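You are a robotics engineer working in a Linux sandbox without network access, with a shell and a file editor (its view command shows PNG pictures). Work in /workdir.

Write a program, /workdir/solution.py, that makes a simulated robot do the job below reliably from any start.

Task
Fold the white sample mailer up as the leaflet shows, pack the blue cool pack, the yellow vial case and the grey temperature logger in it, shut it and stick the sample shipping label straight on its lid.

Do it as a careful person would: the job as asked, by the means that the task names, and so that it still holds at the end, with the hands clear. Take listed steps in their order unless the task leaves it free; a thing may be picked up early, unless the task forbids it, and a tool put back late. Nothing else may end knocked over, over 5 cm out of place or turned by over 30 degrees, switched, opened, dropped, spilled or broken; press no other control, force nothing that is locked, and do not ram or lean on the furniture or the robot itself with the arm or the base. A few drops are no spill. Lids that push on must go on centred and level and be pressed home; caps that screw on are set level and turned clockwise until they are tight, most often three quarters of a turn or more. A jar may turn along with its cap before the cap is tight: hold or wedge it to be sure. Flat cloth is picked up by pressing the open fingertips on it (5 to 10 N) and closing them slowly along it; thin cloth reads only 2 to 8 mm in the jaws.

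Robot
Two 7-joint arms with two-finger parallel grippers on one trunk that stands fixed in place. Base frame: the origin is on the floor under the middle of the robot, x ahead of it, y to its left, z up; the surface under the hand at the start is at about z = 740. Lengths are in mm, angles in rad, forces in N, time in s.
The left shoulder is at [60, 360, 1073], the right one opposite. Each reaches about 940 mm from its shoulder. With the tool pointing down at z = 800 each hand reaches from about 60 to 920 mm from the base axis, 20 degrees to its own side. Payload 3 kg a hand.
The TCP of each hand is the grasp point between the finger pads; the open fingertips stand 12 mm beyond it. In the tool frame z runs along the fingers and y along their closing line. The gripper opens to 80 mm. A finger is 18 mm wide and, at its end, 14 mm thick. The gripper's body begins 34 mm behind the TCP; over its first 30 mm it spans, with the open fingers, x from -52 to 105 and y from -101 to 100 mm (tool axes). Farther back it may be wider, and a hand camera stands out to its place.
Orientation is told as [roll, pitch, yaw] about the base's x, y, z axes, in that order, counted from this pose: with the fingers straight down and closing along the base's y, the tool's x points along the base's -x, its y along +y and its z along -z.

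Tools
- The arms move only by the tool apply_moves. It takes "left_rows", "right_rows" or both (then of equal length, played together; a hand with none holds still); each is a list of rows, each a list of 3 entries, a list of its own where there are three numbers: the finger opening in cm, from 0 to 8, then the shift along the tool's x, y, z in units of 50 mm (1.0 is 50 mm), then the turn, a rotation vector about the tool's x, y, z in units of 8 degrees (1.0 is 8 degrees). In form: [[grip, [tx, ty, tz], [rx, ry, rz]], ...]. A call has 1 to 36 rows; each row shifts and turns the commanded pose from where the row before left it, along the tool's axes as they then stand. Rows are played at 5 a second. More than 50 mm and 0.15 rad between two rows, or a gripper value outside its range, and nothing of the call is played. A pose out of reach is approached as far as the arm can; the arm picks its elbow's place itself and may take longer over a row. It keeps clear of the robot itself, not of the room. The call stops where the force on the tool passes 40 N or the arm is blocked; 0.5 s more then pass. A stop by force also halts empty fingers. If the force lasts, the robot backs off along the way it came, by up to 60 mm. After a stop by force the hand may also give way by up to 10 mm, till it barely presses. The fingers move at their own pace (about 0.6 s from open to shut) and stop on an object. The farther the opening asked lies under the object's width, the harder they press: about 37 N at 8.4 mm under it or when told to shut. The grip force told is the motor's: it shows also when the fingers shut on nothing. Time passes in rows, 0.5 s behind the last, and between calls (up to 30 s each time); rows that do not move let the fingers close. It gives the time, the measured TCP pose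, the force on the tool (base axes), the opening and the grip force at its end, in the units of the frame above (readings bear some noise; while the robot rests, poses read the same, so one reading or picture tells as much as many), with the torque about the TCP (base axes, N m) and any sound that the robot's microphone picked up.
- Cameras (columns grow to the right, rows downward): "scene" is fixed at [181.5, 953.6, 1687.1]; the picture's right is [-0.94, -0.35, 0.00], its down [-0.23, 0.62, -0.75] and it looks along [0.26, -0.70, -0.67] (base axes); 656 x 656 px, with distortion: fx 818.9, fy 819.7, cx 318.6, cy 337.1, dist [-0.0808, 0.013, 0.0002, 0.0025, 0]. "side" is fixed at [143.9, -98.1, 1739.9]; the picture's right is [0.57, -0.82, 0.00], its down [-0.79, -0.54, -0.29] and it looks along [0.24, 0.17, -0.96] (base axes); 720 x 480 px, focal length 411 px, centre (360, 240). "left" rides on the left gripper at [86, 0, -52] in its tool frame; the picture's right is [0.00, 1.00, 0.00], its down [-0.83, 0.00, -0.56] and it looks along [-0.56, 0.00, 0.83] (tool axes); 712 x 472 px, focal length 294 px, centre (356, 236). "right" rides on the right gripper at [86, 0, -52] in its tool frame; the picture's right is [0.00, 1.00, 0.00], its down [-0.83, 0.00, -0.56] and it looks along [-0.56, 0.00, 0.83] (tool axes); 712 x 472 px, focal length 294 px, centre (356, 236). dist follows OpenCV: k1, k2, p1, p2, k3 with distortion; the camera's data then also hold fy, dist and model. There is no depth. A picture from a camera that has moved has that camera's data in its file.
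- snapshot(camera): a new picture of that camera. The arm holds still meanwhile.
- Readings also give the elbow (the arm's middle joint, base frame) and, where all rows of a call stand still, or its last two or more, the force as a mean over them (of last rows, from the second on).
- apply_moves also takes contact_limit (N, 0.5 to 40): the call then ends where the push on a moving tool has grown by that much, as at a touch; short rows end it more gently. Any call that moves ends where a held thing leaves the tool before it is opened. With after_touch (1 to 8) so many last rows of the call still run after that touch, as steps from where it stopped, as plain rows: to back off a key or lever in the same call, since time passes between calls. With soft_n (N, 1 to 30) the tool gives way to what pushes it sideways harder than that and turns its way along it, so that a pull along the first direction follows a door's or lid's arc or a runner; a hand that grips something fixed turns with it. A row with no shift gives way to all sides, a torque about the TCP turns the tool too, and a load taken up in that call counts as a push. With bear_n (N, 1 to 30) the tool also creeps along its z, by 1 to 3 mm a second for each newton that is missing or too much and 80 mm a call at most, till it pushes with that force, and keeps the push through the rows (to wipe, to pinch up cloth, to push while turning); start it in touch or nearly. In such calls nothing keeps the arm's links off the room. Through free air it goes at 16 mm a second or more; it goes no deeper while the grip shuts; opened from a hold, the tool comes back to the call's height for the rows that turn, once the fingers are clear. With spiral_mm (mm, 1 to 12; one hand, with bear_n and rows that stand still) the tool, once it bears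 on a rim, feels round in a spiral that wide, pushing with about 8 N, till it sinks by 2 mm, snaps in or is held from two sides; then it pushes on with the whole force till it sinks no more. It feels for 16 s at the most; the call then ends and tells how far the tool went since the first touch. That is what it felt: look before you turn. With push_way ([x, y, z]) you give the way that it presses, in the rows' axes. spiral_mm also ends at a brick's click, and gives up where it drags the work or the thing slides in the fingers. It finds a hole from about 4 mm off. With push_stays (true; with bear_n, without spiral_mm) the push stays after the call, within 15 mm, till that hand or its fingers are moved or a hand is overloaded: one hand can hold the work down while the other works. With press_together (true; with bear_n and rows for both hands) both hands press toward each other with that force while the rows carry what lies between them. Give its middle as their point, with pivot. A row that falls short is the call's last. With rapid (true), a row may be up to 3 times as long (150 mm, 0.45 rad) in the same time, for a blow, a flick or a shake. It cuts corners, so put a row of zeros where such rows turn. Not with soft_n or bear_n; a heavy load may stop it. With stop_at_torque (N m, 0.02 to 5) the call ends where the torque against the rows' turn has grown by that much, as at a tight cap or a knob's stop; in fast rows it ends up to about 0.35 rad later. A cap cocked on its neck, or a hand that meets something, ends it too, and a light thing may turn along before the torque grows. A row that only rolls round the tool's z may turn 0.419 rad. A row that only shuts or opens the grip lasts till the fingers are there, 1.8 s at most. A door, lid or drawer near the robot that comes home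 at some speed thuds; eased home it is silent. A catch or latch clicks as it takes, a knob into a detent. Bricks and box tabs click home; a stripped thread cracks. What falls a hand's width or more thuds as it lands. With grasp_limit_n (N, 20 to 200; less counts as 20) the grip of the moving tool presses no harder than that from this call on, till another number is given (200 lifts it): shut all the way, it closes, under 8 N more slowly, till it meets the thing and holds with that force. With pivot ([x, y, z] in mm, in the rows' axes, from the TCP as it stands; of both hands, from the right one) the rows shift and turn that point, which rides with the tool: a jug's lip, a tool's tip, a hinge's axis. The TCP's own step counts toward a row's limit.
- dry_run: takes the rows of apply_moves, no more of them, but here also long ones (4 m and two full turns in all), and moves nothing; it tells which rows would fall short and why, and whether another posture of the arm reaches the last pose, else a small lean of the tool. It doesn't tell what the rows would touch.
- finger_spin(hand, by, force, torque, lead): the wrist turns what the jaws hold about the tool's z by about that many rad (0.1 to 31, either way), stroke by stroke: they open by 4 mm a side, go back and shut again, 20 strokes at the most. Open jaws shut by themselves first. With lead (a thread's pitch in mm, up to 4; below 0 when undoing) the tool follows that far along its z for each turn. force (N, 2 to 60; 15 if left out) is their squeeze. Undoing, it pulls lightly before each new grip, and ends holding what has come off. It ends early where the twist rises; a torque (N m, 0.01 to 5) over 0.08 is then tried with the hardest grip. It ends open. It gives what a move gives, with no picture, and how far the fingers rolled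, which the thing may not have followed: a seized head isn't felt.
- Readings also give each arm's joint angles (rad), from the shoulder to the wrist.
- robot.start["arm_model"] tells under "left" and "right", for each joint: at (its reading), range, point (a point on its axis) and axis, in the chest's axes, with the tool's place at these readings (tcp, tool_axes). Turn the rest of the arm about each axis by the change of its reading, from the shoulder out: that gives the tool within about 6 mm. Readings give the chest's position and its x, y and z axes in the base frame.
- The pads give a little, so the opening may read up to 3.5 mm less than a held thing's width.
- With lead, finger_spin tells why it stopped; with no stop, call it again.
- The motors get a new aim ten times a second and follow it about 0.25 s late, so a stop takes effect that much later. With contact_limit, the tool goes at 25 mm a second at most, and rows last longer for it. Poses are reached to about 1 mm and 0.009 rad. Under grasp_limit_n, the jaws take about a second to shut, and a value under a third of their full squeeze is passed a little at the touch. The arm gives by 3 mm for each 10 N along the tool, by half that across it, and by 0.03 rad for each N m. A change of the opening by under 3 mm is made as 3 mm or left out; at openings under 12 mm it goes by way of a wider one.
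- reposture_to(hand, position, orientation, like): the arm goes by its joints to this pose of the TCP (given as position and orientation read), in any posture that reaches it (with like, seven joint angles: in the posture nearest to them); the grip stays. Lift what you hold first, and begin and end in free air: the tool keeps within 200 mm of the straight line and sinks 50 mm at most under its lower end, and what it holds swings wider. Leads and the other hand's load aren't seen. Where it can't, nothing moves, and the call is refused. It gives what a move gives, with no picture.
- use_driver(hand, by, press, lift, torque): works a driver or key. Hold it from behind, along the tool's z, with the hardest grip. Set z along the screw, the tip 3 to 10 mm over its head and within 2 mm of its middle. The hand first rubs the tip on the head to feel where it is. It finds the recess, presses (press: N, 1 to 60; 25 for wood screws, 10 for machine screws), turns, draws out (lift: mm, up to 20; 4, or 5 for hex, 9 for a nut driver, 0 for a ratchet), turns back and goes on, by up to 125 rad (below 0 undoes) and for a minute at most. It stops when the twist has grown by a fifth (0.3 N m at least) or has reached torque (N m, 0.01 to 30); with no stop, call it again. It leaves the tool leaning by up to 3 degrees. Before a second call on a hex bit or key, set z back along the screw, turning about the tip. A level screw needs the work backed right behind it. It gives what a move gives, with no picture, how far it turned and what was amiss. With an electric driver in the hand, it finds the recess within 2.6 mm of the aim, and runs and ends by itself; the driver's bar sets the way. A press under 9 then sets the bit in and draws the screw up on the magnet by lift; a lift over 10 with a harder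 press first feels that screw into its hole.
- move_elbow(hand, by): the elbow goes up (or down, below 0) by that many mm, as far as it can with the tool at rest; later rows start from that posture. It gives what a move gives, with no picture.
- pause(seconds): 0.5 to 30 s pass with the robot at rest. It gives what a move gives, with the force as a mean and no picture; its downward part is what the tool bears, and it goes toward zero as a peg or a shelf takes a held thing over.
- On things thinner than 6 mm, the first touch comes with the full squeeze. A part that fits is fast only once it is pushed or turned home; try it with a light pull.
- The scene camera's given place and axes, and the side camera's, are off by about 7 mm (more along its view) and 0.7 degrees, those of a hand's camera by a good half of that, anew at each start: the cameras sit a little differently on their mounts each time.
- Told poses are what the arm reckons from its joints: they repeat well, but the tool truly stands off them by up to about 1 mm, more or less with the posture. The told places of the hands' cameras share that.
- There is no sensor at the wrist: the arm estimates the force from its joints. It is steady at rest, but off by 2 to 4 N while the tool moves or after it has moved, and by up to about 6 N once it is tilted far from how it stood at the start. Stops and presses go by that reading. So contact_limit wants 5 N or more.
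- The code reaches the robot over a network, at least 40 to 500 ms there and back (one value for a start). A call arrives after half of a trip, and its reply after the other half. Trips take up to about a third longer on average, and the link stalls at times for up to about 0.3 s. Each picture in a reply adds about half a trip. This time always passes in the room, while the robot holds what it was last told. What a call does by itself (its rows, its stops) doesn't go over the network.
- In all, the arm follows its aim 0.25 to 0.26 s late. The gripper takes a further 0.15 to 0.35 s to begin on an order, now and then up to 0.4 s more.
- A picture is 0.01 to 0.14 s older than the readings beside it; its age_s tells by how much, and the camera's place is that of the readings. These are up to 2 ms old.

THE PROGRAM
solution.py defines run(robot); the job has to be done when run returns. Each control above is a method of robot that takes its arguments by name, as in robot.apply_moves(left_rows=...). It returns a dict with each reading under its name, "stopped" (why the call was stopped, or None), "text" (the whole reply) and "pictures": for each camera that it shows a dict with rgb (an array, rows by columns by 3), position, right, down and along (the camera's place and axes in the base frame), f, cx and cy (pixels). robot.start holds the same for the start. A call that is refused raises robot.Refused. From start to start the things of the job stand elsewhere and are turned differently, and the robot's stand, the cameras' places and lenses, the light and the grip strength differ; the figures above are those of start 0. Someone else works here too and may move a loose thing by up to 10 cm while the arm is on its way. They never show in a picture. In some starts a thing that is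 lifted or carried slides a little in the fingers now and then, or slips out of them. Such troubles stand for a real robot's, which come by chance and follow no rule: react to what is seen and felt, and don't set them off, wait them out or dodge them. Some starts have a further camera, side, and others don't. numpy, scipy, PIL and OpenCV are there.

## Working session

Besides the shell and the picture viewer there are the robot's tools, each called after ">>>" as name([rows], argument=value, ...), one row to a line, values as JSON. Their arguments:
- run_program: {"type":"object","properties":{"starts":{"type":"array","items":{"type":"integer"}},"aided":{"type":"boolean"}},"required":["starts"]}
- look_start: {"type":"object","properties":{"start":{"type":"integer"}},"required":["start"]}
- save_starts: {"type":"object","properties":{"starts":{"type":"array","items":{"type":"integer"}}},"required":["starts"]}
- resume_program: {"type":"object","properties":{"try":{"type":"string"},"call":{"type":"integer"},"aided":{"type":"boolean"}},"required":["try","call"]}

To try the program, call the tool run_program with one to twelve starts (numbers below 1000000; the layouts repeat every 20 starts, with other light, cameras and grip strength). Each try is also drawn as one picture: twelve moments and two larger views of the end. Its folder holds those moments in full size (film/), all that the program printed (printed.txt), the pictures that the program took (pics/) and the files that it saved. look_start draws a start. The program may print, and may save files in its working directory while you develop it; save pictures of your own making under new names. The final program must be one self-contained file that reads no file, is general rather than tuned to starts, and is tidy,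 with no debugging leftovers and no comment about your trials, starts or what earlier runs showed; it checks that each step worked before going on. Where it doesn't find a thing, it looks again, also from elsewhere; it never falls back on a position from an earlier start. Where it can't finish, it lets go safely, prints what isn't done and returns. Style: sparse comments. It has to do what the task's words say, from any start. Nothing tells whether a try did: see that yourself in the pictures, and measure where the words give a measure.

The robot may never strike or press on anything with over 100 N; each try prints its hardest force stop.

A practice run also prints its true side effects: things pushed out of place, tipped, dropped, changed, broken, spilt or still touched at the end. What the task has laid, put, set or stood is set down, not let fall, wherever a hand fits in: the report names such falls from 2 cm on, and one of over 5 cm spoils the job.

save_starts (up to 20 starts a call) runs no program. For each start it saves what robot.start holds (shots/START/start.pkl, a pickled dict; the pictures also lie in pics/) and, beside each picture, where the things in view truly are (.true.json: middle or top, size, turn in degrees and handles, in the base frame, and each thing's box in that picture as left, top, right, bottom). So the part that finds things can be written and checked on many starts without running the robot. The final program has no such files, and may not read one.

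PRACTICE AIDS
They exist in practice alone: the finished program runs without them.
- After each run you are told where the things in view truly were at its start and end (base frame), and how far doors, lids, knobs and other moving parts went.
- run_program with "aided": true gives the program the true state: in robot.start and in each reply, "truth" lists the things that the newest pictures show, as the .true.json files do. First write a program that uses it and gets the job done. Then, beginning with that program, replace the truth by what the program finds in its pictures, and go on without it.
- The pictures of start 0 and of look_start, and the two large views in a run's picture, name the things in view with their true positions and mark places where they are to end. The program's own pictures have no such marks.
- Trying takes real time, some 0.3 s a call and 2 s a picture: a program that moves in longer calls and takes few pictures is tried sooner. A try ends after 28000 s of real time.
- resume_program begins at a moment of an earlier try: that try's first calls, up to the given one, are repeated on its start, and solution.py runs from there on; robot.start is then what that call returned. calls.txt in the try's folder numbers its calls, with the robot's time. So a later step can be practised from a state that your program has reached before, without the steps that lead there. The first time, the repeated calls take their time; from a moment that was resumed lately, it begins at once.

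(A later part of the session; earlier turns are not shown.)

```bash
cd /workdir && cat src/core.py src/sight.py
```

```text
import re
from functools import partial
from itertools import count, islice, product
from typing import Callable, NamedTuple

import cv2
import numpy as np
from scipy.ndimage import maximum_filter
from scipy.optimize import least_squares
from scipy.spatial.distance import cdist
from scipy.spatial.transform import Rotation

HANDS = ('left', 'right')
X, Y, Z = np.eye(3)
DOWN = np.diag([-1.0, 1.0, -1.0])
TABLE = 740.0
TIP = 12.3
FREE_AIR = 280
LEEWAY = np.array([0.5, 0.5, 0.5, 0.35, 0.5, 0.8, 0.45])
SIDE = {'right': 1, 'left': -1}
OTHER = {'right': 'left', 'left': 'right'}
HINGE_V, HINGE_U, EAR_U, CARD = 56.5, 93.3, 90.5, 1.5


class Trouble(Exception):
    """A step went wrong in a way that another try may mend."""


class GiveUp(Exception):
    """The job can't be finished."""


def vec(*a):
    return np.array(a, float)


def unit(v):
    return np.asarray(v, float) / np.linalg.norm(v)


def rot(axis, deg):
    return Rotation.from_rotvec(unit(axis) * np.radians(deg)).as_matrix()


def sin(deg):
    return np.sin(np.radians(deg))


def cos(deg):
    return np.cos(np.radians(deg))


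def wrap(deg, period=360):
    return (deg + period / 2) % period - period / 2


def span(a, b, step):
    return np.linspace(a, b, int(np.ceil(abs(b - a) / step)) + 1)


def tool(heading, lean=0, toward=0):
    """Fingers down, the camera toward `heading`, the wrist leaning by `lean` toward `toward`."""
    return rot([-sin(toward), cos(toward), 0], lean) @ rot(Z, heading - 180) @ DOWN


def sided(hand, heading, lean=0, toward=0):
    """A tool orientation told for the right hand, mirrored for the left."""
    return tool(heading, lean, toward) if hand == 'right' else tool(180 - heading, lean, 180 - toward)


def split(R, hand):
    """A tool orientation as lean vector and heading, the heading kept inside the wrist's range."""
    up = -R[:, 2]
    axis = np.cross(Z, up)
    lean = axis * np.arctan2(np.linalg.norm(axis), up[2]) / max(np.linalg.norm(axis), 1e-9)
    x = Rotation.from_rotvec(-lean).apply(R[:, 0])
    middle = 105 if hand == 'left' else 255
    return np.append(lean, middle + wrap(np.degrees(np.arctan2(x[1], x[0])) - middle))


def join(s):
    return Rotation.from_rotvec(s[:3]).as_matrix() @ tool(s[3])


def at(point, R, grip, x=0, y=0):
    """The pose that puts the spot (x, y) of the fingertips' end face on `point`."""
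    return vec(*point) - R @ vec(x, y, TIP), R, grip


def foot(point, R, grip):
    """The pose with the fingertips' middle over `point` and their lowest corner at its height."""
    drop = 9 * abs(R[2, 0]) + (grip / 2 + 14) * abs(R[2, 1])
    return at(vec(*point) + drop * Z, R, grip)


def against(point, normal, R, grip=0, finger=None, overlap=0):
    """The pose in which the fingertips, or the one farthest along `finger`, touch a panel's face at `point`."""
    n = R.T @ normal
    half, y = (grip / 2 + 14, 0) if finger is None else (7, np.sign(R[:, 1] @ finger) * (grip / 2 + 7))
    return at(point + normal * (CARD + 9 * abs(n[0]) + half * abs(n[1]) + overlap * max(0, n[2])), R, grip, y=y)


def turned(pose, pivot, axis, deg, shift=(0, 0, 0)):
    Q = rot(axis, deg)
    return pivot + Q @ (pose[0] - pivot) + shift, Q @ pose[1], pose[2]


def moved(pose, *by):
    return pose[0] + by, pose[1], pose[2]


def raised(pose, by):
    return moved(pose, 0, 0, by)


def lifted(pose, height):
    return raised(pose, max(0, height - pose[0][2]))


def gripping(pose, grip):
    return pose[0], pose[1], grip


def apart(a, b):
    return np.linalg.norm(a[0] - b[0]) + 70 * np.linalg.norm(a[1] - b[1])


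class Arms:
    """Moves the hands through poses (position, orientation, opening) given in a work frame on the table."""

    def __init__(self, robot):
        self.robot, self.read = robot, robot.start
        self.clicks, self.holder, self.pushes, self.trails = 0, None, {}, {h: [] for h in HANDS}
        self.frame(0, 0, 0)
        self.aim = {h: self.measured(h) for h in HANDS}
        self.grip = {h: self.opening(h) for h in HANDS}

    def measured(self, hand):
        R = Rotation.from_euler('xyz', self.read[hand + '_orientation']).as_matrix() @ DOWN
        return vec(*self.read[hand + '_position']), R

    def opening(self, hand):
        return self.read[hand + '_opening']

    def sync(self, hand):
        self.aim[hand] = self.measured(hand)

    def miss(self, hand):
        return apart(self.aim[hand], self.measured(hand))

    def frame(self, x, y, yaw):
        self.origin, self.axes, self.yaw = vec(x, y, TABLE), rot(Z, yaw), yaw

    def local(self, p):
        return (np.asarray(p) - self.origin) @ self.axes

    def pose(self, hand):
        p, R = self.aim[hand]
        return self.local(p), self.axes.T @ R, self.grip[hand]

    def steps(self, paths, speed, turn):
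        last = {h: self.aim[h] for h in paths}
        out = {h: [] for h in paths}
        for k in range(max(map(len, paths.values()))):
            legs, n = {}, 1
            for h, path in paths.items():
                p, R, grip = path[min(k, len(path) - 1)]
                p, R = self.origin + self.axes @ p, self.axes @ R
                a, b = split(last[h][1], h), split(R, h)
                if abs(wrap(b[3] - a[3])) < 15:
                    b[3] = a[3] + wrap(b[3] - a[3])
                angle = np.degrees(np.linalg.norm(b[:3] - a[:3])) + abs(b[3] - a[3])
                n = max(n, int(np.ceil(5 * max(np.linalg.norm(p - last[h][0]) / speed, angle / turn) - 0.02)))
                legs[h] = last[h][0], p, a, b, grip
                last[h] = p, R
            for h, (p0, p, a, b, grip) in legs.items():
                out[h] += [(p0 + (p - p0) * t, join(a + (b - a) * t), grip) for t in np.arange(1, n + 1) / n]
        return out

    @staticmethod
    def rows(aim, steps):
        """The rows that lead from `aim` through the steps, and the aim that they leave."""
        (p, R), rows = aim, []
        for q, Q, grip in steps:
            shift, twist = R.T @ (q - p) / 50, Rotation.from_matrix(R.T @ Q).as_rotvec() / np.radians(8)
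            shift, twist = shift / max(1, np.linalg.norm(shift) / 0.999), twist / max(1, np.linalg.norm(twist) / 1.07)
            rows.append([float(np.clip(grip / 10, 0, 8)), list(shift), list(twist)])
            p, R = p + R @ shift * 50, R @ Rotation.from_rotvec(twist * np.radians(8)).as_matrix()
        return rows, (p, R)

    def reaches(self, hand, path):
        (p, R), rows = self.aim[hand], []
        for q, Q, _ in self.steps({hand: path}, 600, 100)[hand]:
            rows.append([8.0, list(R.T @ (q - p) / 50), list(Rotation.from_matrix(R.T @ Q).as_rotvec() / np.radians(8))])
            p, R = q, Q
        return 'short by' not in self.robot.dry_run(**{hand + '_rows': rows})['text']

    def go(self, *paths, **options):
        why = self.attempt(*paths, **options)
        if why:
            raise Trouble(why)

    def stroke(self, *paths, **options):
        """A folding move, which is of use even if the arm falls short of its end."""
        why = self.attempt(*paths, **options)
        if why and 'out of reach' not in why:
            raise Trouble(why)

    def attempt(self, paths, speed=200, turn=40, wait=0, loaded=False, **options):
        """Plays each hand's poses in step and returns why that stopped early, if it did."""
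        paths = {h: [p] if isinstance(p, tuple) else p for h, p in paths.items()}
        steps = {h: s + s[-1:] * wait for h, s in self.steps(paths, speed, turn).items()}
        self.pushes = {h: n for h, n in self.pushes.items() if h not in paths}
        while any(steps.values()):
            rows = {}
            for h in paths:
                rows[h + '_rows'], self.aim[h] = self.rows(self.aim[h], steps[h][:36])
                self.grip[h] = rows[h + '_rows'][-1][0] * 10
            self.read = self.robot.apply_moves(**rows, **options)
            self.clicks += str(self.read.get('heard') or '').count('click')
            why, short = self.read['stopped'], re.search(r'out of reach.*', self.read['text'])
            if short and not why and max(map(self.miss, paths)) > 12:
                why = short[0]
            row = re.search(r'row (\d+)', why or '')
            played = int(row[1]) if row else 36
            for h in paths:
                self.remember(h, steps[h][:played], speed >= 100)
                steps[h] = steps[h][played:]
                if why or short or 'bear_n' in options:
                    self.sync(h)
            for h in HANDS:
                if self.read['stopped'] and h not in paths:
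                    self.restore(h, why)
            if why and (loaded or 'left the tool' not in why):
                return why

    def bring(self, hand, path, least, *pace):
        """Moves what a hand grips; if that slips out, the hand is not to go back down on it."""
        why = 'left the tool' if self.opening(hand) < least else self.attempt({hand: [gripping(pose, 0) for pose in path]}, *pace, loaded=True)
        if 'left the tool' in (why or '') or self.opening(hand) < least:
            self.trails[hand].clear()
            why = 'the load slipped out of the fingers'
        if why:
            raise Trouble(why)

    def dwell(self, seconds):
        self.read = self.robot.pause(seconds=seconds)

    def restore(self, hand, why):
        """A stop makes the idle hand slack too; it takes up its place or its push again."""
        pose = self.pose(hand)
        self.sync(hand)
        if hand in self.pushes:
            self.bear(hand, self.pushes[hand])
        elif f'{hand} hand' not in why and np.linalg.norm(pose[0] - self.pose(hand)[0]) > 2:
            self.attempt({hand: pose}, 15)

    def remember(self, hand, steps, free):
        """Keeps the way by which a hand came down from free air, without its loops."""
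        trail = self.trails[hand]
        for p, R, grip in steps:
            near = [k for k, (q, Q, _) in enumerate(trail) if apart((p, R), (q, Q)) < 8]
            if free and p[2] > TABLE + 135:
                trail[:] = [(p, R, grip)]
            elif near:
                q, Q, before = trail[near[0]]
                trail[near[0]:] = [(q, Q, max(grip, before))]
            else:
                trail.append((p, R, grip))

    def back_out(self, hand):
        for p, R, grip in self.trails[hand][::-1]:
            pose = self.local(p), self.axes.T @ R, max(grip, self.grip[hand])
            self.stroke({hand: pose}, 60, wait=3 * (grip > self.grip[hand] + 8))

    def wound(self, hand):
        shoulder, _, upper, _, fore, bend, _ = self.read[hand + '_joint angles']
        return abs(shoulder) > 1.5 or max(abs(upper), abs(fore)) > 1.25 or bend < -0.1

    def pose_at(self, hand, angles):
        model, R, p = self.robot.start['arm_model'][hand], np.eye(3), np.zeros(3)
        for axis, point, angle in zip(model['axis'], model['point'], angles - model['at']):
            point, turn = R @ point + p, rot(R @ axis, np.degrees(angle))
            R, p = turn @ R, turn @ (p - point) + point
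        return self.local(R @ model['tcp'] + p + self.robot.start['chest position']), self.axes.T @ R @ np.transpose(model['tool_axes']), self.grip[hand]

    def postures(self, hand, pose):
        """Joint angles for a pose, those with the elbow up, the wrist bent and leeway in the joints first."""
        def error(q):
            p, R, _ = self.pose_at(hand, q)
            return np.r_[(p - pose[0]) / 10, 10 * (R - pose[1]).ravel(), 0.4 * q[2], 2 * np.maximum(0, LEEWAY - np.minimum(q - low, high - q))]

        (low, high), found = np.transpose(self.robot.start['arm_model'][hand]['range']), []
        seeds = [(0.5, 0.2, 0, 2.4, fore, 0.5, roll) for fore in (-2, 0, 2) for roll in (-2.5, 0.5)]
        for fit in sorted((least_squares(error, seed, bounds=(low, high), max_nfev=30) for seed in seeds), key=lambda fit: fit.cost):
            if np.abs(fit.fun[:12]).max() < 0.5 and all(np.abs(fit.x - q).max() > 0.8 for q in found):
                found.append(fit.x)
        return found[:3]

    def repose(self, hand, pose, like):
        orientation = Rotation.from_matrix(self.axes @ pose[1] @ DOWN).as_euler('xyz')
        try:
            self.read = self.robot.reposture_to(hand=hand, position=list(self.origin + self.axes @ pose[0]), orientation=list(orientation), like=list(like))
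        except self.robot.Refused:
            return False
        self.sync(hand)
        self.trails[hand].clear()
        return True

    def swing(self, hand, pose, like):
        """Goes to a pose by the joints; while that is refused, in short stages with the wrist well bent."""
        for _ in range(7):
            if self.repose(hand, pose, like):
                return True
            now = vec(*self.read[hand + '_joint angles'])
            stage = now + (now[5] > 0.4) * (like - now) / max(1, np.abs(like - now).max() / 1.2)
            stage[5] = max(stage[5], 0.75)
            way = [lifted(self.pose_at(hand, now + (stage - now) * t), FREE_AIR) for t in span(0, 1, 0.1)]
            if not self.repose(hand, way[-1], stage):
                self.attempt({hand: way})
        return False

    def fly(self, hand, *path):
        """Swings to free air above a path's first pose, in a posture that suits the path, and sinks to it."""
        self.attempt({hand: lifted(self.pose(hand), FREE_AIR)})
        above = lifted(path[0], FREE_AIR)
        for like in self.postures(hand, min(path, key=lambda pose: pose[0][2])):
            if self.swing(hand, above, like) and self.reaches(hand, path):
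                break
        self.go({hand: [above, path[0]]})

    def bear(self, hand, newtons):
        """Pushes down where the hand stands, and goes on pushing till it is moved."""
        pose = self.pose(hand)
        self.go({hand: pose}, wait=8, bear_n=newtons, push_way=list(-pose[1][2]), push_stays=True)
        self.pushes[hand] = newtons

    def press(self, hand, newtons):
        """Sinks a hand that nearly touches till it pushes down with about that force."""
        for _ in range(5):
            lack = newtons - self.read[hand + '_force'][2]
            if abs(lack) < 2.5:
                break
            self.go({hand: raised(self.pose(hand), -np.clip(lack / 2.8, -4, 5))}, 10, wait=2)

    def ease(self, hand, rise=24):
        self.go({hand: raised(self.pose(hand), rise)}, 25)
        self.sync(hand)
        self.holder = None


BRIGHT, WARM = vec(1, 1, 1) / 3, vec(1, -0.7, -0.3)
BLUE, YELLOW, GREEN = vec(-1, 0, 1), vec(0.5, 0.5, -1), vec(-1.2, 2, -0.8)


def placed(points, pose):
    return np.asarray(points) @ rot(Z, pose[2]).T + vec(pose[0], pose[1], TABLE)


def spot(state):
    return state['x'], state['y'], state['yaw']


def outline(u, v, z):
    return vec(*[(u[i], v[j], z) for i, j in ((0, 0), (1, 0), (1, 1), (0, 1), (0, 0))])


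def grid(us, vs, z):
    return np.stack(np.meshgrid(us, vs, [z]), -1)[:, :, 0]


def along(line, step):
    """Evenly spread spots on a polyline, each with the line's direction there."""
    spots, ways = [], []
< truncated lines 375-401 >
...elf, points):
        eye, axes = self.camera()
        p = (points - eye) @ axes.T
        return self.middle + self.f * p[..., :2] / np.maximum(p[..., 2:], 1)

    def trace(self, points, ways):
        """Where edge spots fall in the picture, and the unit normals there that point off their face."""
        p = self.project(points)
        t = self.project(points + ways) - p
        return p, t[..., ::-1] * (-1, 1) / (np.linalg.norm(t, axis=-1, keepdims=True) + 1e-9)

    def sample(self, image, p):
        flat = np.clip(p, -9, 9999).astype('f4').reshape(-1, p.shape[-2], 2)
        return cv2.remap(image, flat, None, cv2.INTER_LINEAR).reshape(p.shape[:-1] + image.shape[2:])

    def step(self, p, normal, reach):
        """The colour inside less the colour outside, or zero where the picture doesn't show both."""
        inside, outside = p - reach * normal, p + reach * normal
        seen = self.sample(self.clear, inside) * self.sample(self.clear, outside)
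        return (self.sample(self.log, inside) - self.sample(self.log, outside)) * seen[..., None], seen

    def ink(self, grid):
        """The share of a grid of spots, a millimetre apart, that shows fine dark print."""
        p = self.project(grid)
        dark = cv2.morphologyEx(self.sample(self.log, p) @ BRIGHT, cv2.MORPH_BLACKHAT, np.ones((15, 15))) > 0.12
        seen = self.sample(self.clear, p)
        return (dark * seen).sum() / (seen.sum() + 50)


class Edges(NamedTuple):
    """Spots on edges that run anticlockwise round their face, as the camera sees it."""
    part: np.ndarray
    spots: np.ndarray
    ways: np.ndarray
    signed: np.ndarray
    unsigned: np.ndarray

    def only(self, keep):
        return Edges(*(field[keep] for field in self))

    def response(self, step):
        return (step * self.signed).sum(-1) + self.unsigned * np.abs(step @ BRIGHT)


class Solid:
    """A rigid thing: a coloured box by its three ranges, outlines on it, and the size and colour of a patch on its top."""

    def __init__(self, ranges=None, colour=None, marks=(), patch=None):
        self.ranges, self.colour, self.marks, self.patch = ranges, colour, marks, patch

    def edges(self, state, view):
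        lines = list(self.marks)
        if self.colour is not None:
            eye = (view.camera()[0] - placed(0 * Z, spot(state))) @ rot(Z, state['yaw'])
            rim = outline(*self.ranges[:2], 0)
            for a, b in zip(rim, rim[1:]):
                z = 1 if np.cross(b - a, eye - a)[2] < -0.12 * eye[2] * np.linalg.norm(b - a) else self.ranges[2][1] - 1
                lines.append((vec(0.94 * a + 0.06 * b, 0.06 * a + 0.94 * b) + z * Z, self.colour))
        fields = []
        for line, colour in lines:
            spots, ways = along(line, max(np.ptp(line, axis=0).max() / 25, 5))
            fields.append((np.zeros(len(spots), int), spots, ways, np.tile(colour, (len(spots), 1)), np.zeros(len(spots))))
        return Edges(*map(np.concatenate, zip(*fields)))

    def world(self, state, edges):
        return placed(edges.spots, spot(state)), edges.ways @ rot(Z, state['yaw']).T


class Sheet(Solid):
    """A flat thing whose place is told in a slanting plane."""

    def world(self, state, edges):
        (origin, axes), R = state['plane'], rot(Z, state['yaw'])
        return origin + (edges.spots @ R.T + (state['x'], state['y'], 0)) @ axes.T, edges.ways @ (axes @ R).T


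ITEMS = {'cool pack': Solid(((-40.5, 40.5), (-24, 24), (0, 17)), 2 * BLUE, patch=(45, BLUE)),
         'vial case': Solid(((-35.5, 35.5), (-22.5, 22.5), (0, 18)), 2 * YELLOW, patch=(45, YELLOW)),
         'logger': Solid(((-32.5, 32.5), (-17.5, 17.5), (0, 16)), -3 * BRIGHT, [(outline((-26, 7), (-3, 11.5), 16), 2 * BRIGHT)], (12, GREEN))}
FEEDER = Solid(((-58, 58), (-12, 99), (0, 75)), -2 * BRIGHT, [(outline((-35, 35), (-40, 40), 75), 3 * BRIGHT)], (55, BRIGHT))
LABEL = Sheet(marks=[(outline((-35, 35), (-40, 40), 0), 5 * BRIGHT)])
LEAFLET = Solid(marks=[(vec((-210, 75, 150), (-210, 0, 2), (210, 0, 2), (210, 75, 150)), 9 * WARM + BRIGHT)])
BENCH = Solid(marks=[(vec((-480, 0, 0), (480, 0, 0)), vec(-1, 0, 3))])


def mailer_panels():
    """Each panel's parent, the two ends of its crease and its cut edges, on the flat blank."""
    panels = {'base': (None, None, []),
              'front': ('base', [(EAR_U, -HINGE_V), (-EAR_U, -HINGE_V)], [[(s * 11, -113.5), (s * EAR_U, -113.5)] for s in (-1, 1)]),
              'back': ('base', [(-EAR_U, HINGE_V), (EAR_U, HINGE_V)], []),
              'lid': ('back', [(-82, 114.4), (82, 114.4)], []),
              'tuck': ('lid', [(-77, 224.1), (77, 224.1)], [[(s * u, v) for u, v in TUCK] for s in (-1, 1)])}
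    for h, s in SIDE.items():
        def panel(parent, u, v0, v1, *cuts):
            return parent, [(s * u, v) for v in sorted((v0, v1))[::-s]], [[(s * a, b) for a, b in cut] for cut in cuts]
        for wall, t in (('front', -1), ('back', 1)):
            panels[f'{h} {wall} ear'] = panel(wall, EAR_U, t * 59.5, t * 112, [(u, t * v) for u, v in EAR])
        panels[h + ' wall'] = panel('base', HINGE_U, -HINGE_V, HINGE_V, *[[(HINGE_U, t * 57.5), (151.3, t * 57.5)] for t in (-1, 1)])
        panels[h + ' top'] = panel(h + ' wall', 151.3, -54, 54)
        panels[h + ' inner'] = panel(h + ' top', 158.2, -53.5, 53.5, [(158.2, -53.5), (213.3, -50.5), (213.3, 50.5), (158.2, 53.5)])
        panels[h + ' wing'] = panel('lid', 82, 116, 217, WING)
    return panels


EAR = [(EAR_U, 59.5), (142, 59.5), (142, 96), (117, 112), (EAR_U, 112)]
WING = [(82, 116), (100, 124), (115, 140), (131, 165), (131, 200), (82, 217)]
TUCK = [(77, 224.1), (77, 255), (71, 269.5), (57, 275.5), (0, 275.5)]


class Mailer:
    """The mailer as panels on creases; a state gives its place and each crease's angle."""

    def __init__(self):
        self.panels = mailer_panels()
        self.names = list(self.panels)
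        lift = lambda line: np.column_stack([line, np.full(len(line), CARD)])
        self.crease = {n: lift(crease) for n, (parent, crease, _) in self.panels.items() if parent}
        self.hull, rows = {}, []
        for k, (name, (parent, _, cuts)) in enumerate(self.panels.items()):
            lines = [(lift(cut), -1) for cut in cuts]
            lines += [(line, self.names.index(n)) for n, line in self.crease.items() if name in (n, self.panels[n][0])]
            outline = np.vstack([line for line, _ in lines])
            self.hull[name] = lift(cv2.convexHull(outline[:, :2].astype('f4'))[:, 0])
            for line, joint in lines:
                spots, ways = along(line, 7)
                ways *= np.sign(np.cross(spots - outline.mean(0), ways)[:, 2:])
                rows.append((np.full(len(spots), k), np.full(len(spots), joint), spots, ways))
        self.part, self.joint, self.spots, self.ways = map(np.concatenate, zip(*rows))

    def frames(self, state):
        turn, shift = [rot(Z, state['yaw'])], [vec(state['x'], state['y'], TABLE)]
        for name, (a, b) in self.crease.items():
            parent, fold = self.names.index(self.panels[name][0]), rot(b - a, state[name])
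            shift.append(shift[parent] + turn[parent] @ (a - fold @ a))
            turn.append(turn[parent] @ fold)
        return vec(*turn), vec(*shift)

    def world(self, state, edges):
        turn, shift = self.frames(state)
        return np.einsum('nij,nj->ni', turn[edges.part], edges.spots) + shift[edges.part], np.einsum('nij,nj->ni', turn[edges.part], edges.ways)

    def depth(self, state, eye, points):
        """For each point and panel, how far behind the point the sight line meets the panel."""
        behind = []
        for hull, turn, shift in zip(self.hull.values(), *self.frames(state)):
            start, ray = (eye - shift) @ turn, (points - eye) @ turn
            t = (CARD - start[2]) / (ray[:, 2] + 1e-9)
            hit = (start + t[:, None] * ray)[:, None] - hull
            inside = (np.cross(np.roll(hull, -1, 0) - hull, hit)[..., 2] > 0).all(1) & (t > 0)
            behind.append(np.where(inside, (t - 1) * np.linalg.norm(ray, axis=1), np.inf))
        return vec(*behind).T

    def edges(self, state, view):
        eye = view.camera()[0]
        turn, shift = self.frames(state)
        ray = np.einsum('kj,kji->ki', eye - shift, turn)[self.part] - self.spots
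        ray /= np.linalg.norm(ray, axis=1, keepdims=True)
        face, out, cut = np.sign(ray[:, 2:]), np.cross(self.ways, Z), self.joint < 0
        fold = np.where(cut, 0, vec(0, *[state[n] for n in self.crease])[self.joint])
        mitre = CARD * np.tan(np.radians(np.clip(fold, -90, 90) / 2))[:, None] * out
        core = cut & ((ray * out).sum(1) > 0.35)
        near = Edges(self.part, self.spots + face * (CARD * Z - mitre), face * self.ways, core[:, None] * BRIGHT * 3, ~core * 4.0)
        far = Edges(self.part, self.spots - face * CARD * Z, -face * self.ways, core[:, None] * BRIGHT * 3, 0.0 * core)
        edges = Edges(*map(np.concatenate, zip(near.only(cut | (np.abs(fold) > 25)), far.only(core))))
        points, ways = self.world(state, edges)
        side = np.cross(ways, eye - points)
        side /= np.linalg.norm(side, axis=1, keepdims=True)
        own = np.arange(len(self.names)) == edges.part[:, None]
        inner, outer = self.depth(state, eye, points - 2 * side), self.depth(state, eye, points + 4 * side)
        walled = [k for k, name in enumerate(self.names) if 'ear' in name and state[name.split()[0] + ' inner'] > 60]
        hidden = ((np.minimum(inner, outer) < -4) & ~own).any(1) | np.isin(edges.part, walled)
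        rim = np.isinf(outer).all(1) & np.isfinite(inner).any(1)
        return edges._replace(signed=edges.signed + rim[:, None] * WARM * 9).only(~hidden)


def agreement(shape, state, view, edges, slack=1):
    """How well each edge spot is borne out by the picture, from 0 to 1, and whether it is in sight."""
    p, normal = view.trace(*shape.world(state, edges))
    step, seen = view.step(p + span(-slack, slack, 1)[:, None, None] * normal, normal, 1.5)
    return np.tanh(np.clip(edges.response(step).max(0) * 1.6, 0, None)), seen.min(0) > 0


def merit(shape, state, views):
    """The share of the edges that the pictures bear out; those out of sight count for little."""
    good, seen = map(np.concatenate, zip(*(agreement(shape, state, v, shape.edges(state, v)) for v in views)))
    return (good * seen).sum() / (seen.sum() + 0.25 * (~seen).sum() + 1e-9)


def search(shape, state, views, reach, yaws, pitch, best):
    """The likeliest places of a shape within `reach` of the state's, for some changes of its turn."""
    xs, ys = (np.arange(-(r // pitch), r // pitch + 1) * pitch for r in reach)
    shifts = np.stack(np.meshgrid(xs, ys, [0], indexing='ij'), -1).reshape(-1, 1, 3)
    score, centre = np.zeros((len(yaws), len(shifts))), vec(state['x'], state['y'], 0)
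    for view in views:
        edges = shape.edges(state, view)
        edges = edges.only(slice(None, None, len(edges.part) // 130 + 1))
        points, ways = shape.world(state, edges)
        wide = np.clip(0.8 * pitch * view.f / np.linalg.norm(points.mean(0) - view.camera()[0]), 2.5, 9)
        for k, yaw in enumerate(yaws):
            R = rot(Z, yaw)
            step, seen = view.step(*view.trace((points - centre) @ R.T + centre + shifts, ways @ R.T), wide)
            score[k] += (np.tanh(edges.response(step)) - 0.25 * seen).mean(1)
    score = score.reshape(len(yaws), len(xs), len(ys))
    peaks = np.argwhere(score == maximum_filter(score, 5))
    peaks = peaks[np.argsort(-score[tuple(peaks.T)])[:best]]
    return [{**state, 'x': state['x'] + xs[i], 'y': state['y'] + ys[j], 'yaw': state['yaw'] + yaws[k]} for k, i, j in peaks]


def refine(shape, state, views, free, reaches=(9, 5, 3, 2), mount=None):
    """Pulls the shape's edges onto the pictures'. `free` gives the leeway of what may change; a mount is fitted too."""
    hands = HANDS if mount else ()
    leeway = vec(*free.values(), *[4, 4, 7, 0.5, 0.5, 0.5] * len(hands))
    x = vec(*[state[k] for k in free], *[m for h in hands for m in mount[h]])
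    prior = np.where(np.arange(len(x)) < len(free), x, 0)

    def take(x):
        for k, h in enumerate(hands):
            mount[h] = x[len(free):].reshape(-1, 6)[k]
        return {**state, **dict(zip(free, x))}

    for reach in reaches:
        now, matches = take(x), []
        for view in views:
            edges = shape.edges(now, view)
            p, normal = view.trace(*shape.world(now, edges))
            offsets = np.arange(-reach - 0.5, reach + 1, 0.5)
            step, seen = view.step(p + offsets[:, None, None] * normal, normal, 1.2)
            response = edges.response(step)
            peak = np.pad((response[1:-1] >= response[2:]) & (response[1:-1] > response[:-2]), ((1, 1), (0, 0)))
            worth = peak * np.tanh(2 * response) * np.exp(-0.7 * (offsets[:, None] / reach) ** 2)
            weight = worth.max(0) * seen.min(0)
            matches.append((view, edges, p + offsets[worth.argmax(0), None] * normal, normal, weight * (weight > 0.15)))

        def misses(x):
            now = take(x)
            return np.concatenate([((v.project(shape.world(now, e)[0]) - goal) * n).sum(1) for v, e, goal, n, _ in matches])

        base, miss = np.concatenate([m[-1] for m in matches]), misses(x)
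        J = vec(*[(misses(x + 0.05 * e) - miss) / 0.05 for e in np.eye(len(x))]).T
        change = 0 * x
        for scale in reach * vec(1, 0.6, 0.4, 0.3, 0.3):
            w = 0.1 * base / (1 + ((miss + J @ change) / scale) ** 2) ** 2
            change = np.linalg.solve(J.T @ (w[:, None] * J) + np.diag(leeway ** -2), (prior - x) / leeway ** 2 - J.T @ (w * miss))
        x = x + change
    return take(x)


PLACE = {'x': 100, 'y': 100, 'yaw': 50}


def locate(shape, state, views, reach, yaws, pitch=7, best=6):
    found = [refine(shape, s, views, PLACE) for s in [state] + search(shape, state, views, reach, yaws, pitch, best)]
    return max(((merit(shape, s, views), s) for s in found), key=lambda pair: pair[0])


def patches(shape, view, edge):
    """The places on the bench where a solid's patch of colour stands out most."""
    (size, colour), pitch = shape.patch, 4
    spots = grid(np.arange(edge, edge + 500, pitch), np.arange(-650, 650, pitch), TABLE + shape.ranges[2][1])
    p, n = view.project(spots), size // pitch | 1
    tint, seen = view.sample(view.log, p) @ colour, view.sample(view.clear, p).astype(float)
    mean = lambda n: cv2.blur(tint * seen, (n, n)) / (cv2.blur(seen, (n, n)) + 0.05)
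    score = seen * (mean(n) - mean(3 * n))
    peaks = (score == maximum_filter(score, 15)) & (score > 0.15)
    return spots[peaks][np.argsort(-score[peaks])[:3], :2]


def discover(shape, views, edge):
    """A solid's likeliest place in any one of the pictures, with its merit."""
    found = [locate(shape, dict(x=x, y=y, yaw=0), [view], (24, 24), np.arange(0, 360, 12), 6, 2) for view in views for x, y in patches(shape, view, edge)]
    return max(found, key=lambda pair: pair[0], default=(0, None))
```

```bash
cd /workdir && sed -n 1,60p src/sight.py; echo -------; cat src/fit.py src/cell.py src/plan.py
```

```text
BRIGHT, WARM = vec(1, 1, 1) / 3, vec(1, -0.7, -0.3)
BLUE, YELLOW, GREEN = vec(-1, 0, 1), vec(0.5, 0.5, -1), vec(-1.2, 2, -0.8)


def placed(points, pose):
    return np.asarray(points) @ rot(Z, pose[2]).T + vec(pose[0], pose[1], TABLE)


def spot(state):
    return state['x'], state['y'], state['yaw']


def outline(u, v, z):
    return vec(*[(u[i], v[j], z) for i, j in ((0, 0), (1, 0), (1, 1), (0, 1), (0, 0))])


def grid(us, vs, z):
    return np.stack(np.meshgrid(us, vs, [z]), -1)[:, :, 0]


def along(line, step):
    """Evenly spread spots on a polyline, each with the line's direction there."""
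    spots, ways = [], []
    for a, b in zip(line, line[1:]):
        n = max(1, int(np.linalg.norm(b - a) / step))
        spots += [a + (b - a) * (k + 0.5) / n for k in range(n)]
        ways += [unit(b - a)] * n
    return vec(*spots), vec(*ways)


class View:
    """A hand camera's picture, as the logarithm of its colours, with the fingers masked."""

    def __init__(self, picture, hand, opening, mount):
        self.hand, self.picture, self.mount = hand, picture, mount
        self.log = np.log(cv2.GaussianBlur(picture['rgb'].astype('f4'), (0, 0), 0.8) + 6)
        self.f, self.middle = picture['f'], vec(picture['cx'], picture['cy']) - 0.5
        self.clear = np.zeros(self.log.shape[:2], 'u1')
        self.clear[3:-3, 3:-3] = 1
        to_camera = vec((0, 1, 0), (-0.83, 0, -0.56), (-0.56, 0, 0.83))
        for s in (-1, 1):
            finger = vec(*[(x, s * (opening / 2 + y), z) for x in (-16, 16) for y, z in ((-7, 19), (20, 19), (-7, -45), (38, -45), (34, -20))])
            p = (finger - vec(86, 0, -52)) @ to_camera.T
            cv2.fillConvexPoly(self.clear, cv2.convexHull((self.middle + self.f * p[:, :2] / p[:, 2:]).astype('i4')), 0)

    def camera(self):
        axes, mount = vec(*[self.picture[k] for k in ('right', 'down', 'along')]), self.mount[self.hand]
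        return self.picture['position'] + mount[:3] @ axes, Rotation.from_rotvec(np.radians(mount[3:])).as_matrix() @ axes

    def project(self, points):
        eye, axes = self.camera()
        p = (points - eye) @ axes.T
        return self.middle + self.f * p[..., :2] / np.maximum(p[..., 2:], 1)

    def trace(self, points, ways):
        """Where edge spots fall in the picture, and the unit normals there that point off their face."""
        p = self.project(points)
        t = self.project(points + ways) - p
-------


MAILER = Mailer()


def evidence(state, views):
    """Edges that the pictures bear out count for a state, the others against it; crowded spots share their vote."""
    total = 0
    for view in views:
        edges = MAILER.edges(state, view)
        good, seen = agreement(MAILER, state, view, edges, 3)
        p = view.project(MAILER.world(state, edges)[0])
        crowd = np.clip(1.5 - cdist(p, p) / 5, 0, 1).sum(1)
        total += ((good - 0.55) * seen / crowd).sum()
    return total


def fit_mailer(old, views, expected, reach, turn):
    """The mailer's place and angles, some creases having been moved toward the expected ones, with their merit."""
    guesses = [{**old, **expected}, old][:1 + bool(expected)]
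    found = [locate(MAILER, guess, views, (reach, reach), span(-turn, turn, 4), 7 if reach > 30 else 4, 2 + reach // 40)[1] for guess in guesses]
    state = max(found, key=partial(evidence, views=views))
    for name, angle in expected.items():
        best = max((state[name], angle, *range(0, 120, 4)), key=lambda a: evidence({**state, name: a}, views) + 4 * (a == angle))
        state = {**state, name: best}
    state = refine(MAILER, state, views, {**PLACE, **{name: 6 if name in expected else 2 for name in MAILER.crease}}, (5, 3, 2, 2))
    return merit(MAILER, state, views), state


def lies_in(box, shape, views):
    """Whether an item's own hue shows over the mailer's floor."""
    floor = placed(grid(np.arange(-82, 83, 2), np.arange(-50, 51, 2), 20), spot(box))
    for view in views:
        tint = view.sample(view.log, view.project(floor)) - np.median(view.log, (0, 1))
        tint -= tint.mean(-1, keepdims=True)
        if (tint @ unit(shape.patch[1]) > np.maximum(0.3, 0.93 * np.linalg.norm(tint, axis=-1))).sum() > 8:
            return True
    return False



SURE = 0.62
VANTAGES = [(x, y, heading) for heading in (0, -70) for x, y in ((600, 270), (460, 420), (440, 150), (640, 120))]


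class Cell(Arms):
    """The arms, and what their cameras have shown of the bench."""

    def __init__(self, robot):
        super().__init__(robot)
        self.mount = {h: np.zeros(6) for h in HANDS}
        self.box = {'x': 520, 'y': 0, 'yaw': -90, **dict.fromkeys(MAILER.crease, 0)}
        self.places, self.locked, self.packed = {}, set(), set()
        self.edge = self.leaflet = self.feeder = self.start = self.home = None
        self.labelled, self.laden, self.pressed, self.seen = False, None, None, None

    def snap(self, hand):
        return View(self.robot.snapshot(camera=hand)['pictures'][hand], hand, self.opening(hand), self.mount)

    def travel(self, poses, height):
        """Up to a height and on to each hand's pose; an arm that is or gets wound up goes there by its joints."""
        poses = {h: gripping(pose, 0) if h == self.laden else pose for h, pose in poses.items()}
        straight = {h: [lifted(self.pose(h), height), poses[h]] for h in poses if not self.wound(h)}
        if straight:
            self.attempt(straight)
        for hand, pose in poses.items():
            if self.wound(hand) or apart(self.pose(hand), pose) > 12:
                self.fly(hand, pose)

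    def overview(self, x=520, y=390, heading=0):
        self.frame(x, 0, -90)
        self.travel({h: at((SIDE[h] * y, 0, 300), sided(h, heading, 8, 180), 80) for h in HANDS}, 300)
        return [self.snap(h) for h in HANDS]

    def seek(self, what, finder, views, enough):
        """Runs a finder on the pictures, and on new ones from other vantages till it is sure enough."""
        for vantage in [None] + VANTAGES:
            worth, state = finder(self.overview(*vantage) if vantage else views)
            if worth > enough:
                return state
        raise GiveUp(f'the {what} is nowhere to be seen')

    def survey(self):
        """Finds the blank, calibrates the hand cameras on it, and finds all else."""
        views = self.overview()
        self.box = self.seek('mailer', lambda views: locate(MAILER, self.box, views, (230, 260), np.arange(0, 360, 6), 14), views, 0.4)
        middle = placed(70 * Y, spot(self.box))
        for hand in HANDS:
            self.frame(*middle[:2], -90)
            for a in (45, -45, -135):
                self.go({hand: at((SIDE[hand] * 70 * cos(a), 70 * sin(a), 220), sided(hand, a), 80)})
                views.append(self.snap(hand))
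            self.go({hand: at((SIDE[hand] * 330, -60, 300), sided(hand, 0), 80)})
        self.box = refine(MAILER, self.box, views, PLACE, (12, 9, 5, 3, 2, 2), self.mount)
        if min(merit(MAILER, self.box, [view]) for view in views[2:]) < 0.55:
            self.mount = {h: np.zeros(6) for h in HANDS}
            raise Trouble('the pictures of the blank disagree')
        self.edge = self.seek('bench edge', lambda views: locate(BENCH, dict(x=380, y=0, yaw=-90), views, (190, 0), (-3, 0, 3), 4), views[:2], 0.4)['x']
        behind = dict(x=self.edge + 450, y=0, yaw=-90)
        self.leaflet = self.seek('leaflet', lambda views: locate(LEAFLET, behind, views, (120, 300), range(-8, 9, 4), 10), views, 0.33)
        self.feeder = self.seek('label', lambda views: discover(FEEDER, views, self.edge), views, 0.55)
        self.find_items(views)

    def find_items(self, views=None):
        views = views or self.overview()
        for name in ITEMS:
            if name not in {*self.places, *self.packed}:
                self.places[name] = self.seek(name, lambda views: discover(ITEMS[name], views, self.edge), views, 0.72)

    def both_sides(self):
        x, y, yaw = spot(self.box)
        self.frame(max(x, 425), y, yaw if abs(wrap(yaw + 90)) < 12 else -90)
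        self.travel({h: at((SIDE[h] * 135, -20, 200), sided(h, -20, 20, -20), 80) for h in HANDS}, 200)
        return [self.snap(h) for h in HANDS]

    def look(self, expected=None):
        """Measures the mailer's place and creases and sees what lies in it; the work frame is then the mailer's."""
        expected, views = expected or {}, self.both_sides()
        worth, box = fit_mailer(self.box, views, expected, 14, 4)
        if worth < SURE:
            box = fit_mailer(self.box, views + self.overview(), expected, 154, 40)[1]
            self.box.update({k: box[k] for k in PLACE})
            views = self.both_sides()
            worth, box = fit_mailer(self.box, views, expected, 14, 4)
        if worth < SURE:
            worth, box = fit_mailer(box, views, {name: box[name] for name in MAILER.crease}, 14, 4)
        if worth < 0.45:
            raise GiveUp('the mailer is not to be made out')
        self.box = box
        self.frame(*spot(box))
        self.seen = self.read
        if box['lid'] > 80:
            self.labelled = printed_on(spot(box), LABEL_U, LID_TOP, views)
        elif len(self.locked) == 2:
            self.packed |= {name for name in ITEMS if name not in self.places and lies_in(box, ITEMS[name], views)}

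    @property
    def looking(self):
        return self.seen is self.read

    def glance(self, hand):
        """Makes sure on the way down that the mailer still lies where it did."""
        self.sync(hand)
        view = self.snap(hand)
        good, seen = agreement(MAILER, self.box, view, MAILER.edges(self.box, view))
        if (good * seen).sum() < 0.45 * seen.sum():
            raise Trouble('the mailer is not where it was')

    def retreat(self):
        """Draws both hands back by the way they came, the one that holds the card last, or else straight up."""
        for hand in sorted(HANDS, key=lambda h: h in self.pushes or h == self.holder):
            try:
                self.back_out(hand)
            except Trouble:
                p, R, _ = self.pose(hand)
                grip = min(self.opening(hand) + 16, 80)
                self.attempt({hand: (p, R, grip)}, wait=3)
                self.attempt({hand: (p - 60 * R[:, 2], R, grip)}, 40)
            self.attempt({hand: lifted(self.pose(hand), 200)}, 100)
        self.holder = None


class Block(NamedTuple):
    middle: np.ndarray
    axes: np.ndarray
    half: np.ndarray


def block(place, *ranges, lean=0):
    low, high = vec(*ranges).T
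    return Block(placed(rot(X, lean) @ (low + high) / 2, place), rot(Z, place[2]) @ rot(X, lean), (high - low) / 2)


def cloud(*boxes):
    return np.vstack([np.stack(np.meshgrid(*[span(a, b, 13) for a, b in ranges]), -1).reshape(-1, 3) for ranges in boxes])


def room(points, blocks):
    """The least distance from the points to the blocks, below zero if they overlap."""
    gaps = [np.abs((points - b.middle) @ b.axes) - b.half for b in blocks]
    return min((np.linalg.norm(np.maximum(d, 0), axis=1) + np.minimum(d.max(1), 0)).min() for d in gaps)


PALM = cloud(((-30, 30), (-101, 101), (-112, -34)), ((-52, -30), (-16, 16), (-79, -45)),
             ((30, 106), (-12, 12), (-80, -50)), ((-60, 60), (-60, 60), (-250, -112)))
BLANK = [((-217, 217), (-58, 58), (0, 3)), ((-143, 143), (-114, 217), (0, 3)), ((-78, 78), (217, 276), (0, 3))]
STANDING = ((-135, 135), (-60, 100), (0, 225))
OPEN_BOX = [((-98, 98), (-60, 62), (0, 62)), ((-135, 135), (50, 100), (55, 225))]


def hand_room(pose, place, blocks):
    p, R, grip = pose
    fingers = cloud(*[((-9, 9), (s * grip / 2, s * (grip / 2 + 15)), (-34, TIP)) for s in (-1, 1)])
    return room(placed(p + np.vstack([PALM, fingers]) @ R.T, place), blocks)


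def fixtures(cell):
    feeder = spot(cell.feeder)
    return [block(feeder, (-60, 60), (-17, 102), (0, 76)), block(feeder, (-36, 36), (-41, 0), (70, 80)),
            block(spot(cell.leaflet), (-215, 215), (-3, 40), (0, 300), lean=-26.6)]


def loose(cell, but=None):
    return [block(spot(place), *ITEMS[name].ranges) for name, place in cell.places.items() if name != but]


def choose_places(cell):
    """Where the blank is to hang over the edge and where the box is to stand, with room for the hands beside the feeder."""
    feeder = placed(cloud(FEEDER.ranges, ((-35, 35), (-40, 0), (75, 75))), spot(cell.feeder))

    def beside(x, y, *sweeps):
        return next(p for p in ((x, b, -90) for b in count(y, 5)) if room(feeder, [block(p, *s, (0, 90)) for s in sweeps]) > 12)

    def unease(place):
        x, y, _ = place
        return max(0, 560 - np.hypot(x - 60, y - 360)) + 0.5 * max(0, np.hypot(x - 60, y + 360) - 670) + max(0, 490 - x) + 0.1 * abs(x - near)

    near = cell.edge + 93
    cell.start = beside(near, 40 if near < 370 else 0, ((0, 303), (-60, 45)), ((0, 235), (-120, 280)))
    homes = [beside(x, -20, ((0, 372), (-42, 26)), ((0, 302), (-120, 220))) for x in np.arange(near, 561, 5)]
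    behind, leaflet = cloud(((-170, 170), (100, 216), (45, 45))), fixtures(cell)[-1:]
    cell.home = min((home for home in homes if room(placed(behind, home), leaflet) > 8), key=unease, default=cell.start)


def route(cell):
    """The stages that slide the blank to its start: the notch that the right hand takes, and the places passed."""
    (x, y, yaw), stages, blocks = spot(cell.box), [], fixtures(cell)
    while True:
        turn, options = wrap(cell.start[2] - yaw), []
        for su, sv in ((1, 1), (1, -1), (-1, 1), (-1, -1)):
            skew = wrap(yaw + np.degrees(np.arctan2(-58.5 * sv, -143 * su)) - 90)
            part = np.clip(skew + turn, -70, 70) - skew
            if abs(skew) > 74:
                continue
            a, b = (max(cell.start[0], cell.edge + 22 + 154 * abs(sin(s))) for s in (skew, skew + part))
            places = [(x + (a - x) * t, y + (cell.start[1] - y) * t, yaw) for t in (0, 0.5)]
            places += [(a + (b - a) * t, cell.start[1], yaw + part * t) for t in span(0, 1, 8 / max(abs(part), 8))]
            cost, headings = 5 * abs(turn - part) + 0.2 * abs(skew), {}
            for hand, s in SIDE.items():
                def trouble(heading):
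                    gap = min(hand_room(notch((s * su, s * sv), heading, 6, 0), place, blocks) for place in places[::2])
                    return 10 * max(0, 20 - gap) + max(30, abs(wrap(yaw + part / 2 + heading - 180 - 30 * s)))
                headings[hand] = min((0, 90, 180, 270), key=trouble)
                cost += trouble(headings[hand])
            options.append((cost, (su, sv), headings, places))
        stages.append(min(options, key=lambda option: option[0])[1:])
        x, y, yaw = stages[-1][-1][-1]
        if abs(wrap(cell.start[2] - yaw)) < 1 or len(stages) > 3:
            return stages


def notch(corner, heading, out, z):
    """Shut fingers in the notch between an ear and a side wall, their lowest corner against the card."""
    su, sv = corner
    R = tool(heading, 12, np.degrees(np.arctan2(-sv, -su)))
    x, y, _ = np.sign(R.T @ vec(-su, -sv, 0))
    return at((su * (143 + out), sv * (58.5 + out), z), R, 0, 9 * x, 14 * y)


def slide_blank(cell):
    """Cages the flat blank between two opposite notches and slides it through one stage."""
    corner, headings, places = route(cell)[0]
    bench = dict.fromkeys(HANDS, 0)

    def cage(out, z):
        return {h: notch(s * vec(*corner), headings[h], out, bench[h] + z) for h, s in SIDE.items()}

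    def shifted(pose, x, y, yaw):
        return turned(pose, 0 * Z, Z, yaw - cell.yaw, cell.local((x, y, TABLE)))

    cell.go({h: [cage(25, 200)[h], cage(6, 110)[h]] for h in HANDS})
    for hand in HANDS:
        cell.glance(hand)
    cell.go(cage(6, 6), 120)
    cell.go(cage(6, -2), 6)
    bench = {h: min(1, cell.local(cell.measured(h)[0])[2] - pose[0][2]) for h, pose in cage(6, 0).items()}
    cell.go(cage(0, 0.6), 10)
    cell.box.update(zip(PLACE, places[-1]))
    if not cell.attempt({h: [shifted(pose, *place) for place in places[1:]] for h, pose in cage(0, 0.6).items()}, 40, 12):
        cell.frame(*places[-1])
        cell.attempt(cage(5, 1), 20)
    cell.trails = {h: [] for h in HANDS}
    cell.go({h: raised(cell.pose(h), 150) for h in HANDS})


def work_area(cell):
    """What the blank and the fingers will sweep at the height of the items."""
    passed = [place for *_, places in route(cell) for place in places]
    return [block(cell.start, (-232, 232), (-120, 300), (0, 25)), block(cell.start, (0, 295), (-20, 20), (0, 25)),
            block(cell.home, (-240, 240), (-90, 120), (0, 25)),
            *[block(place, *ranges) for place in passed for ranges in BLANK + [((-185, 185), (-100, 100), (0, 25))]]]
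```

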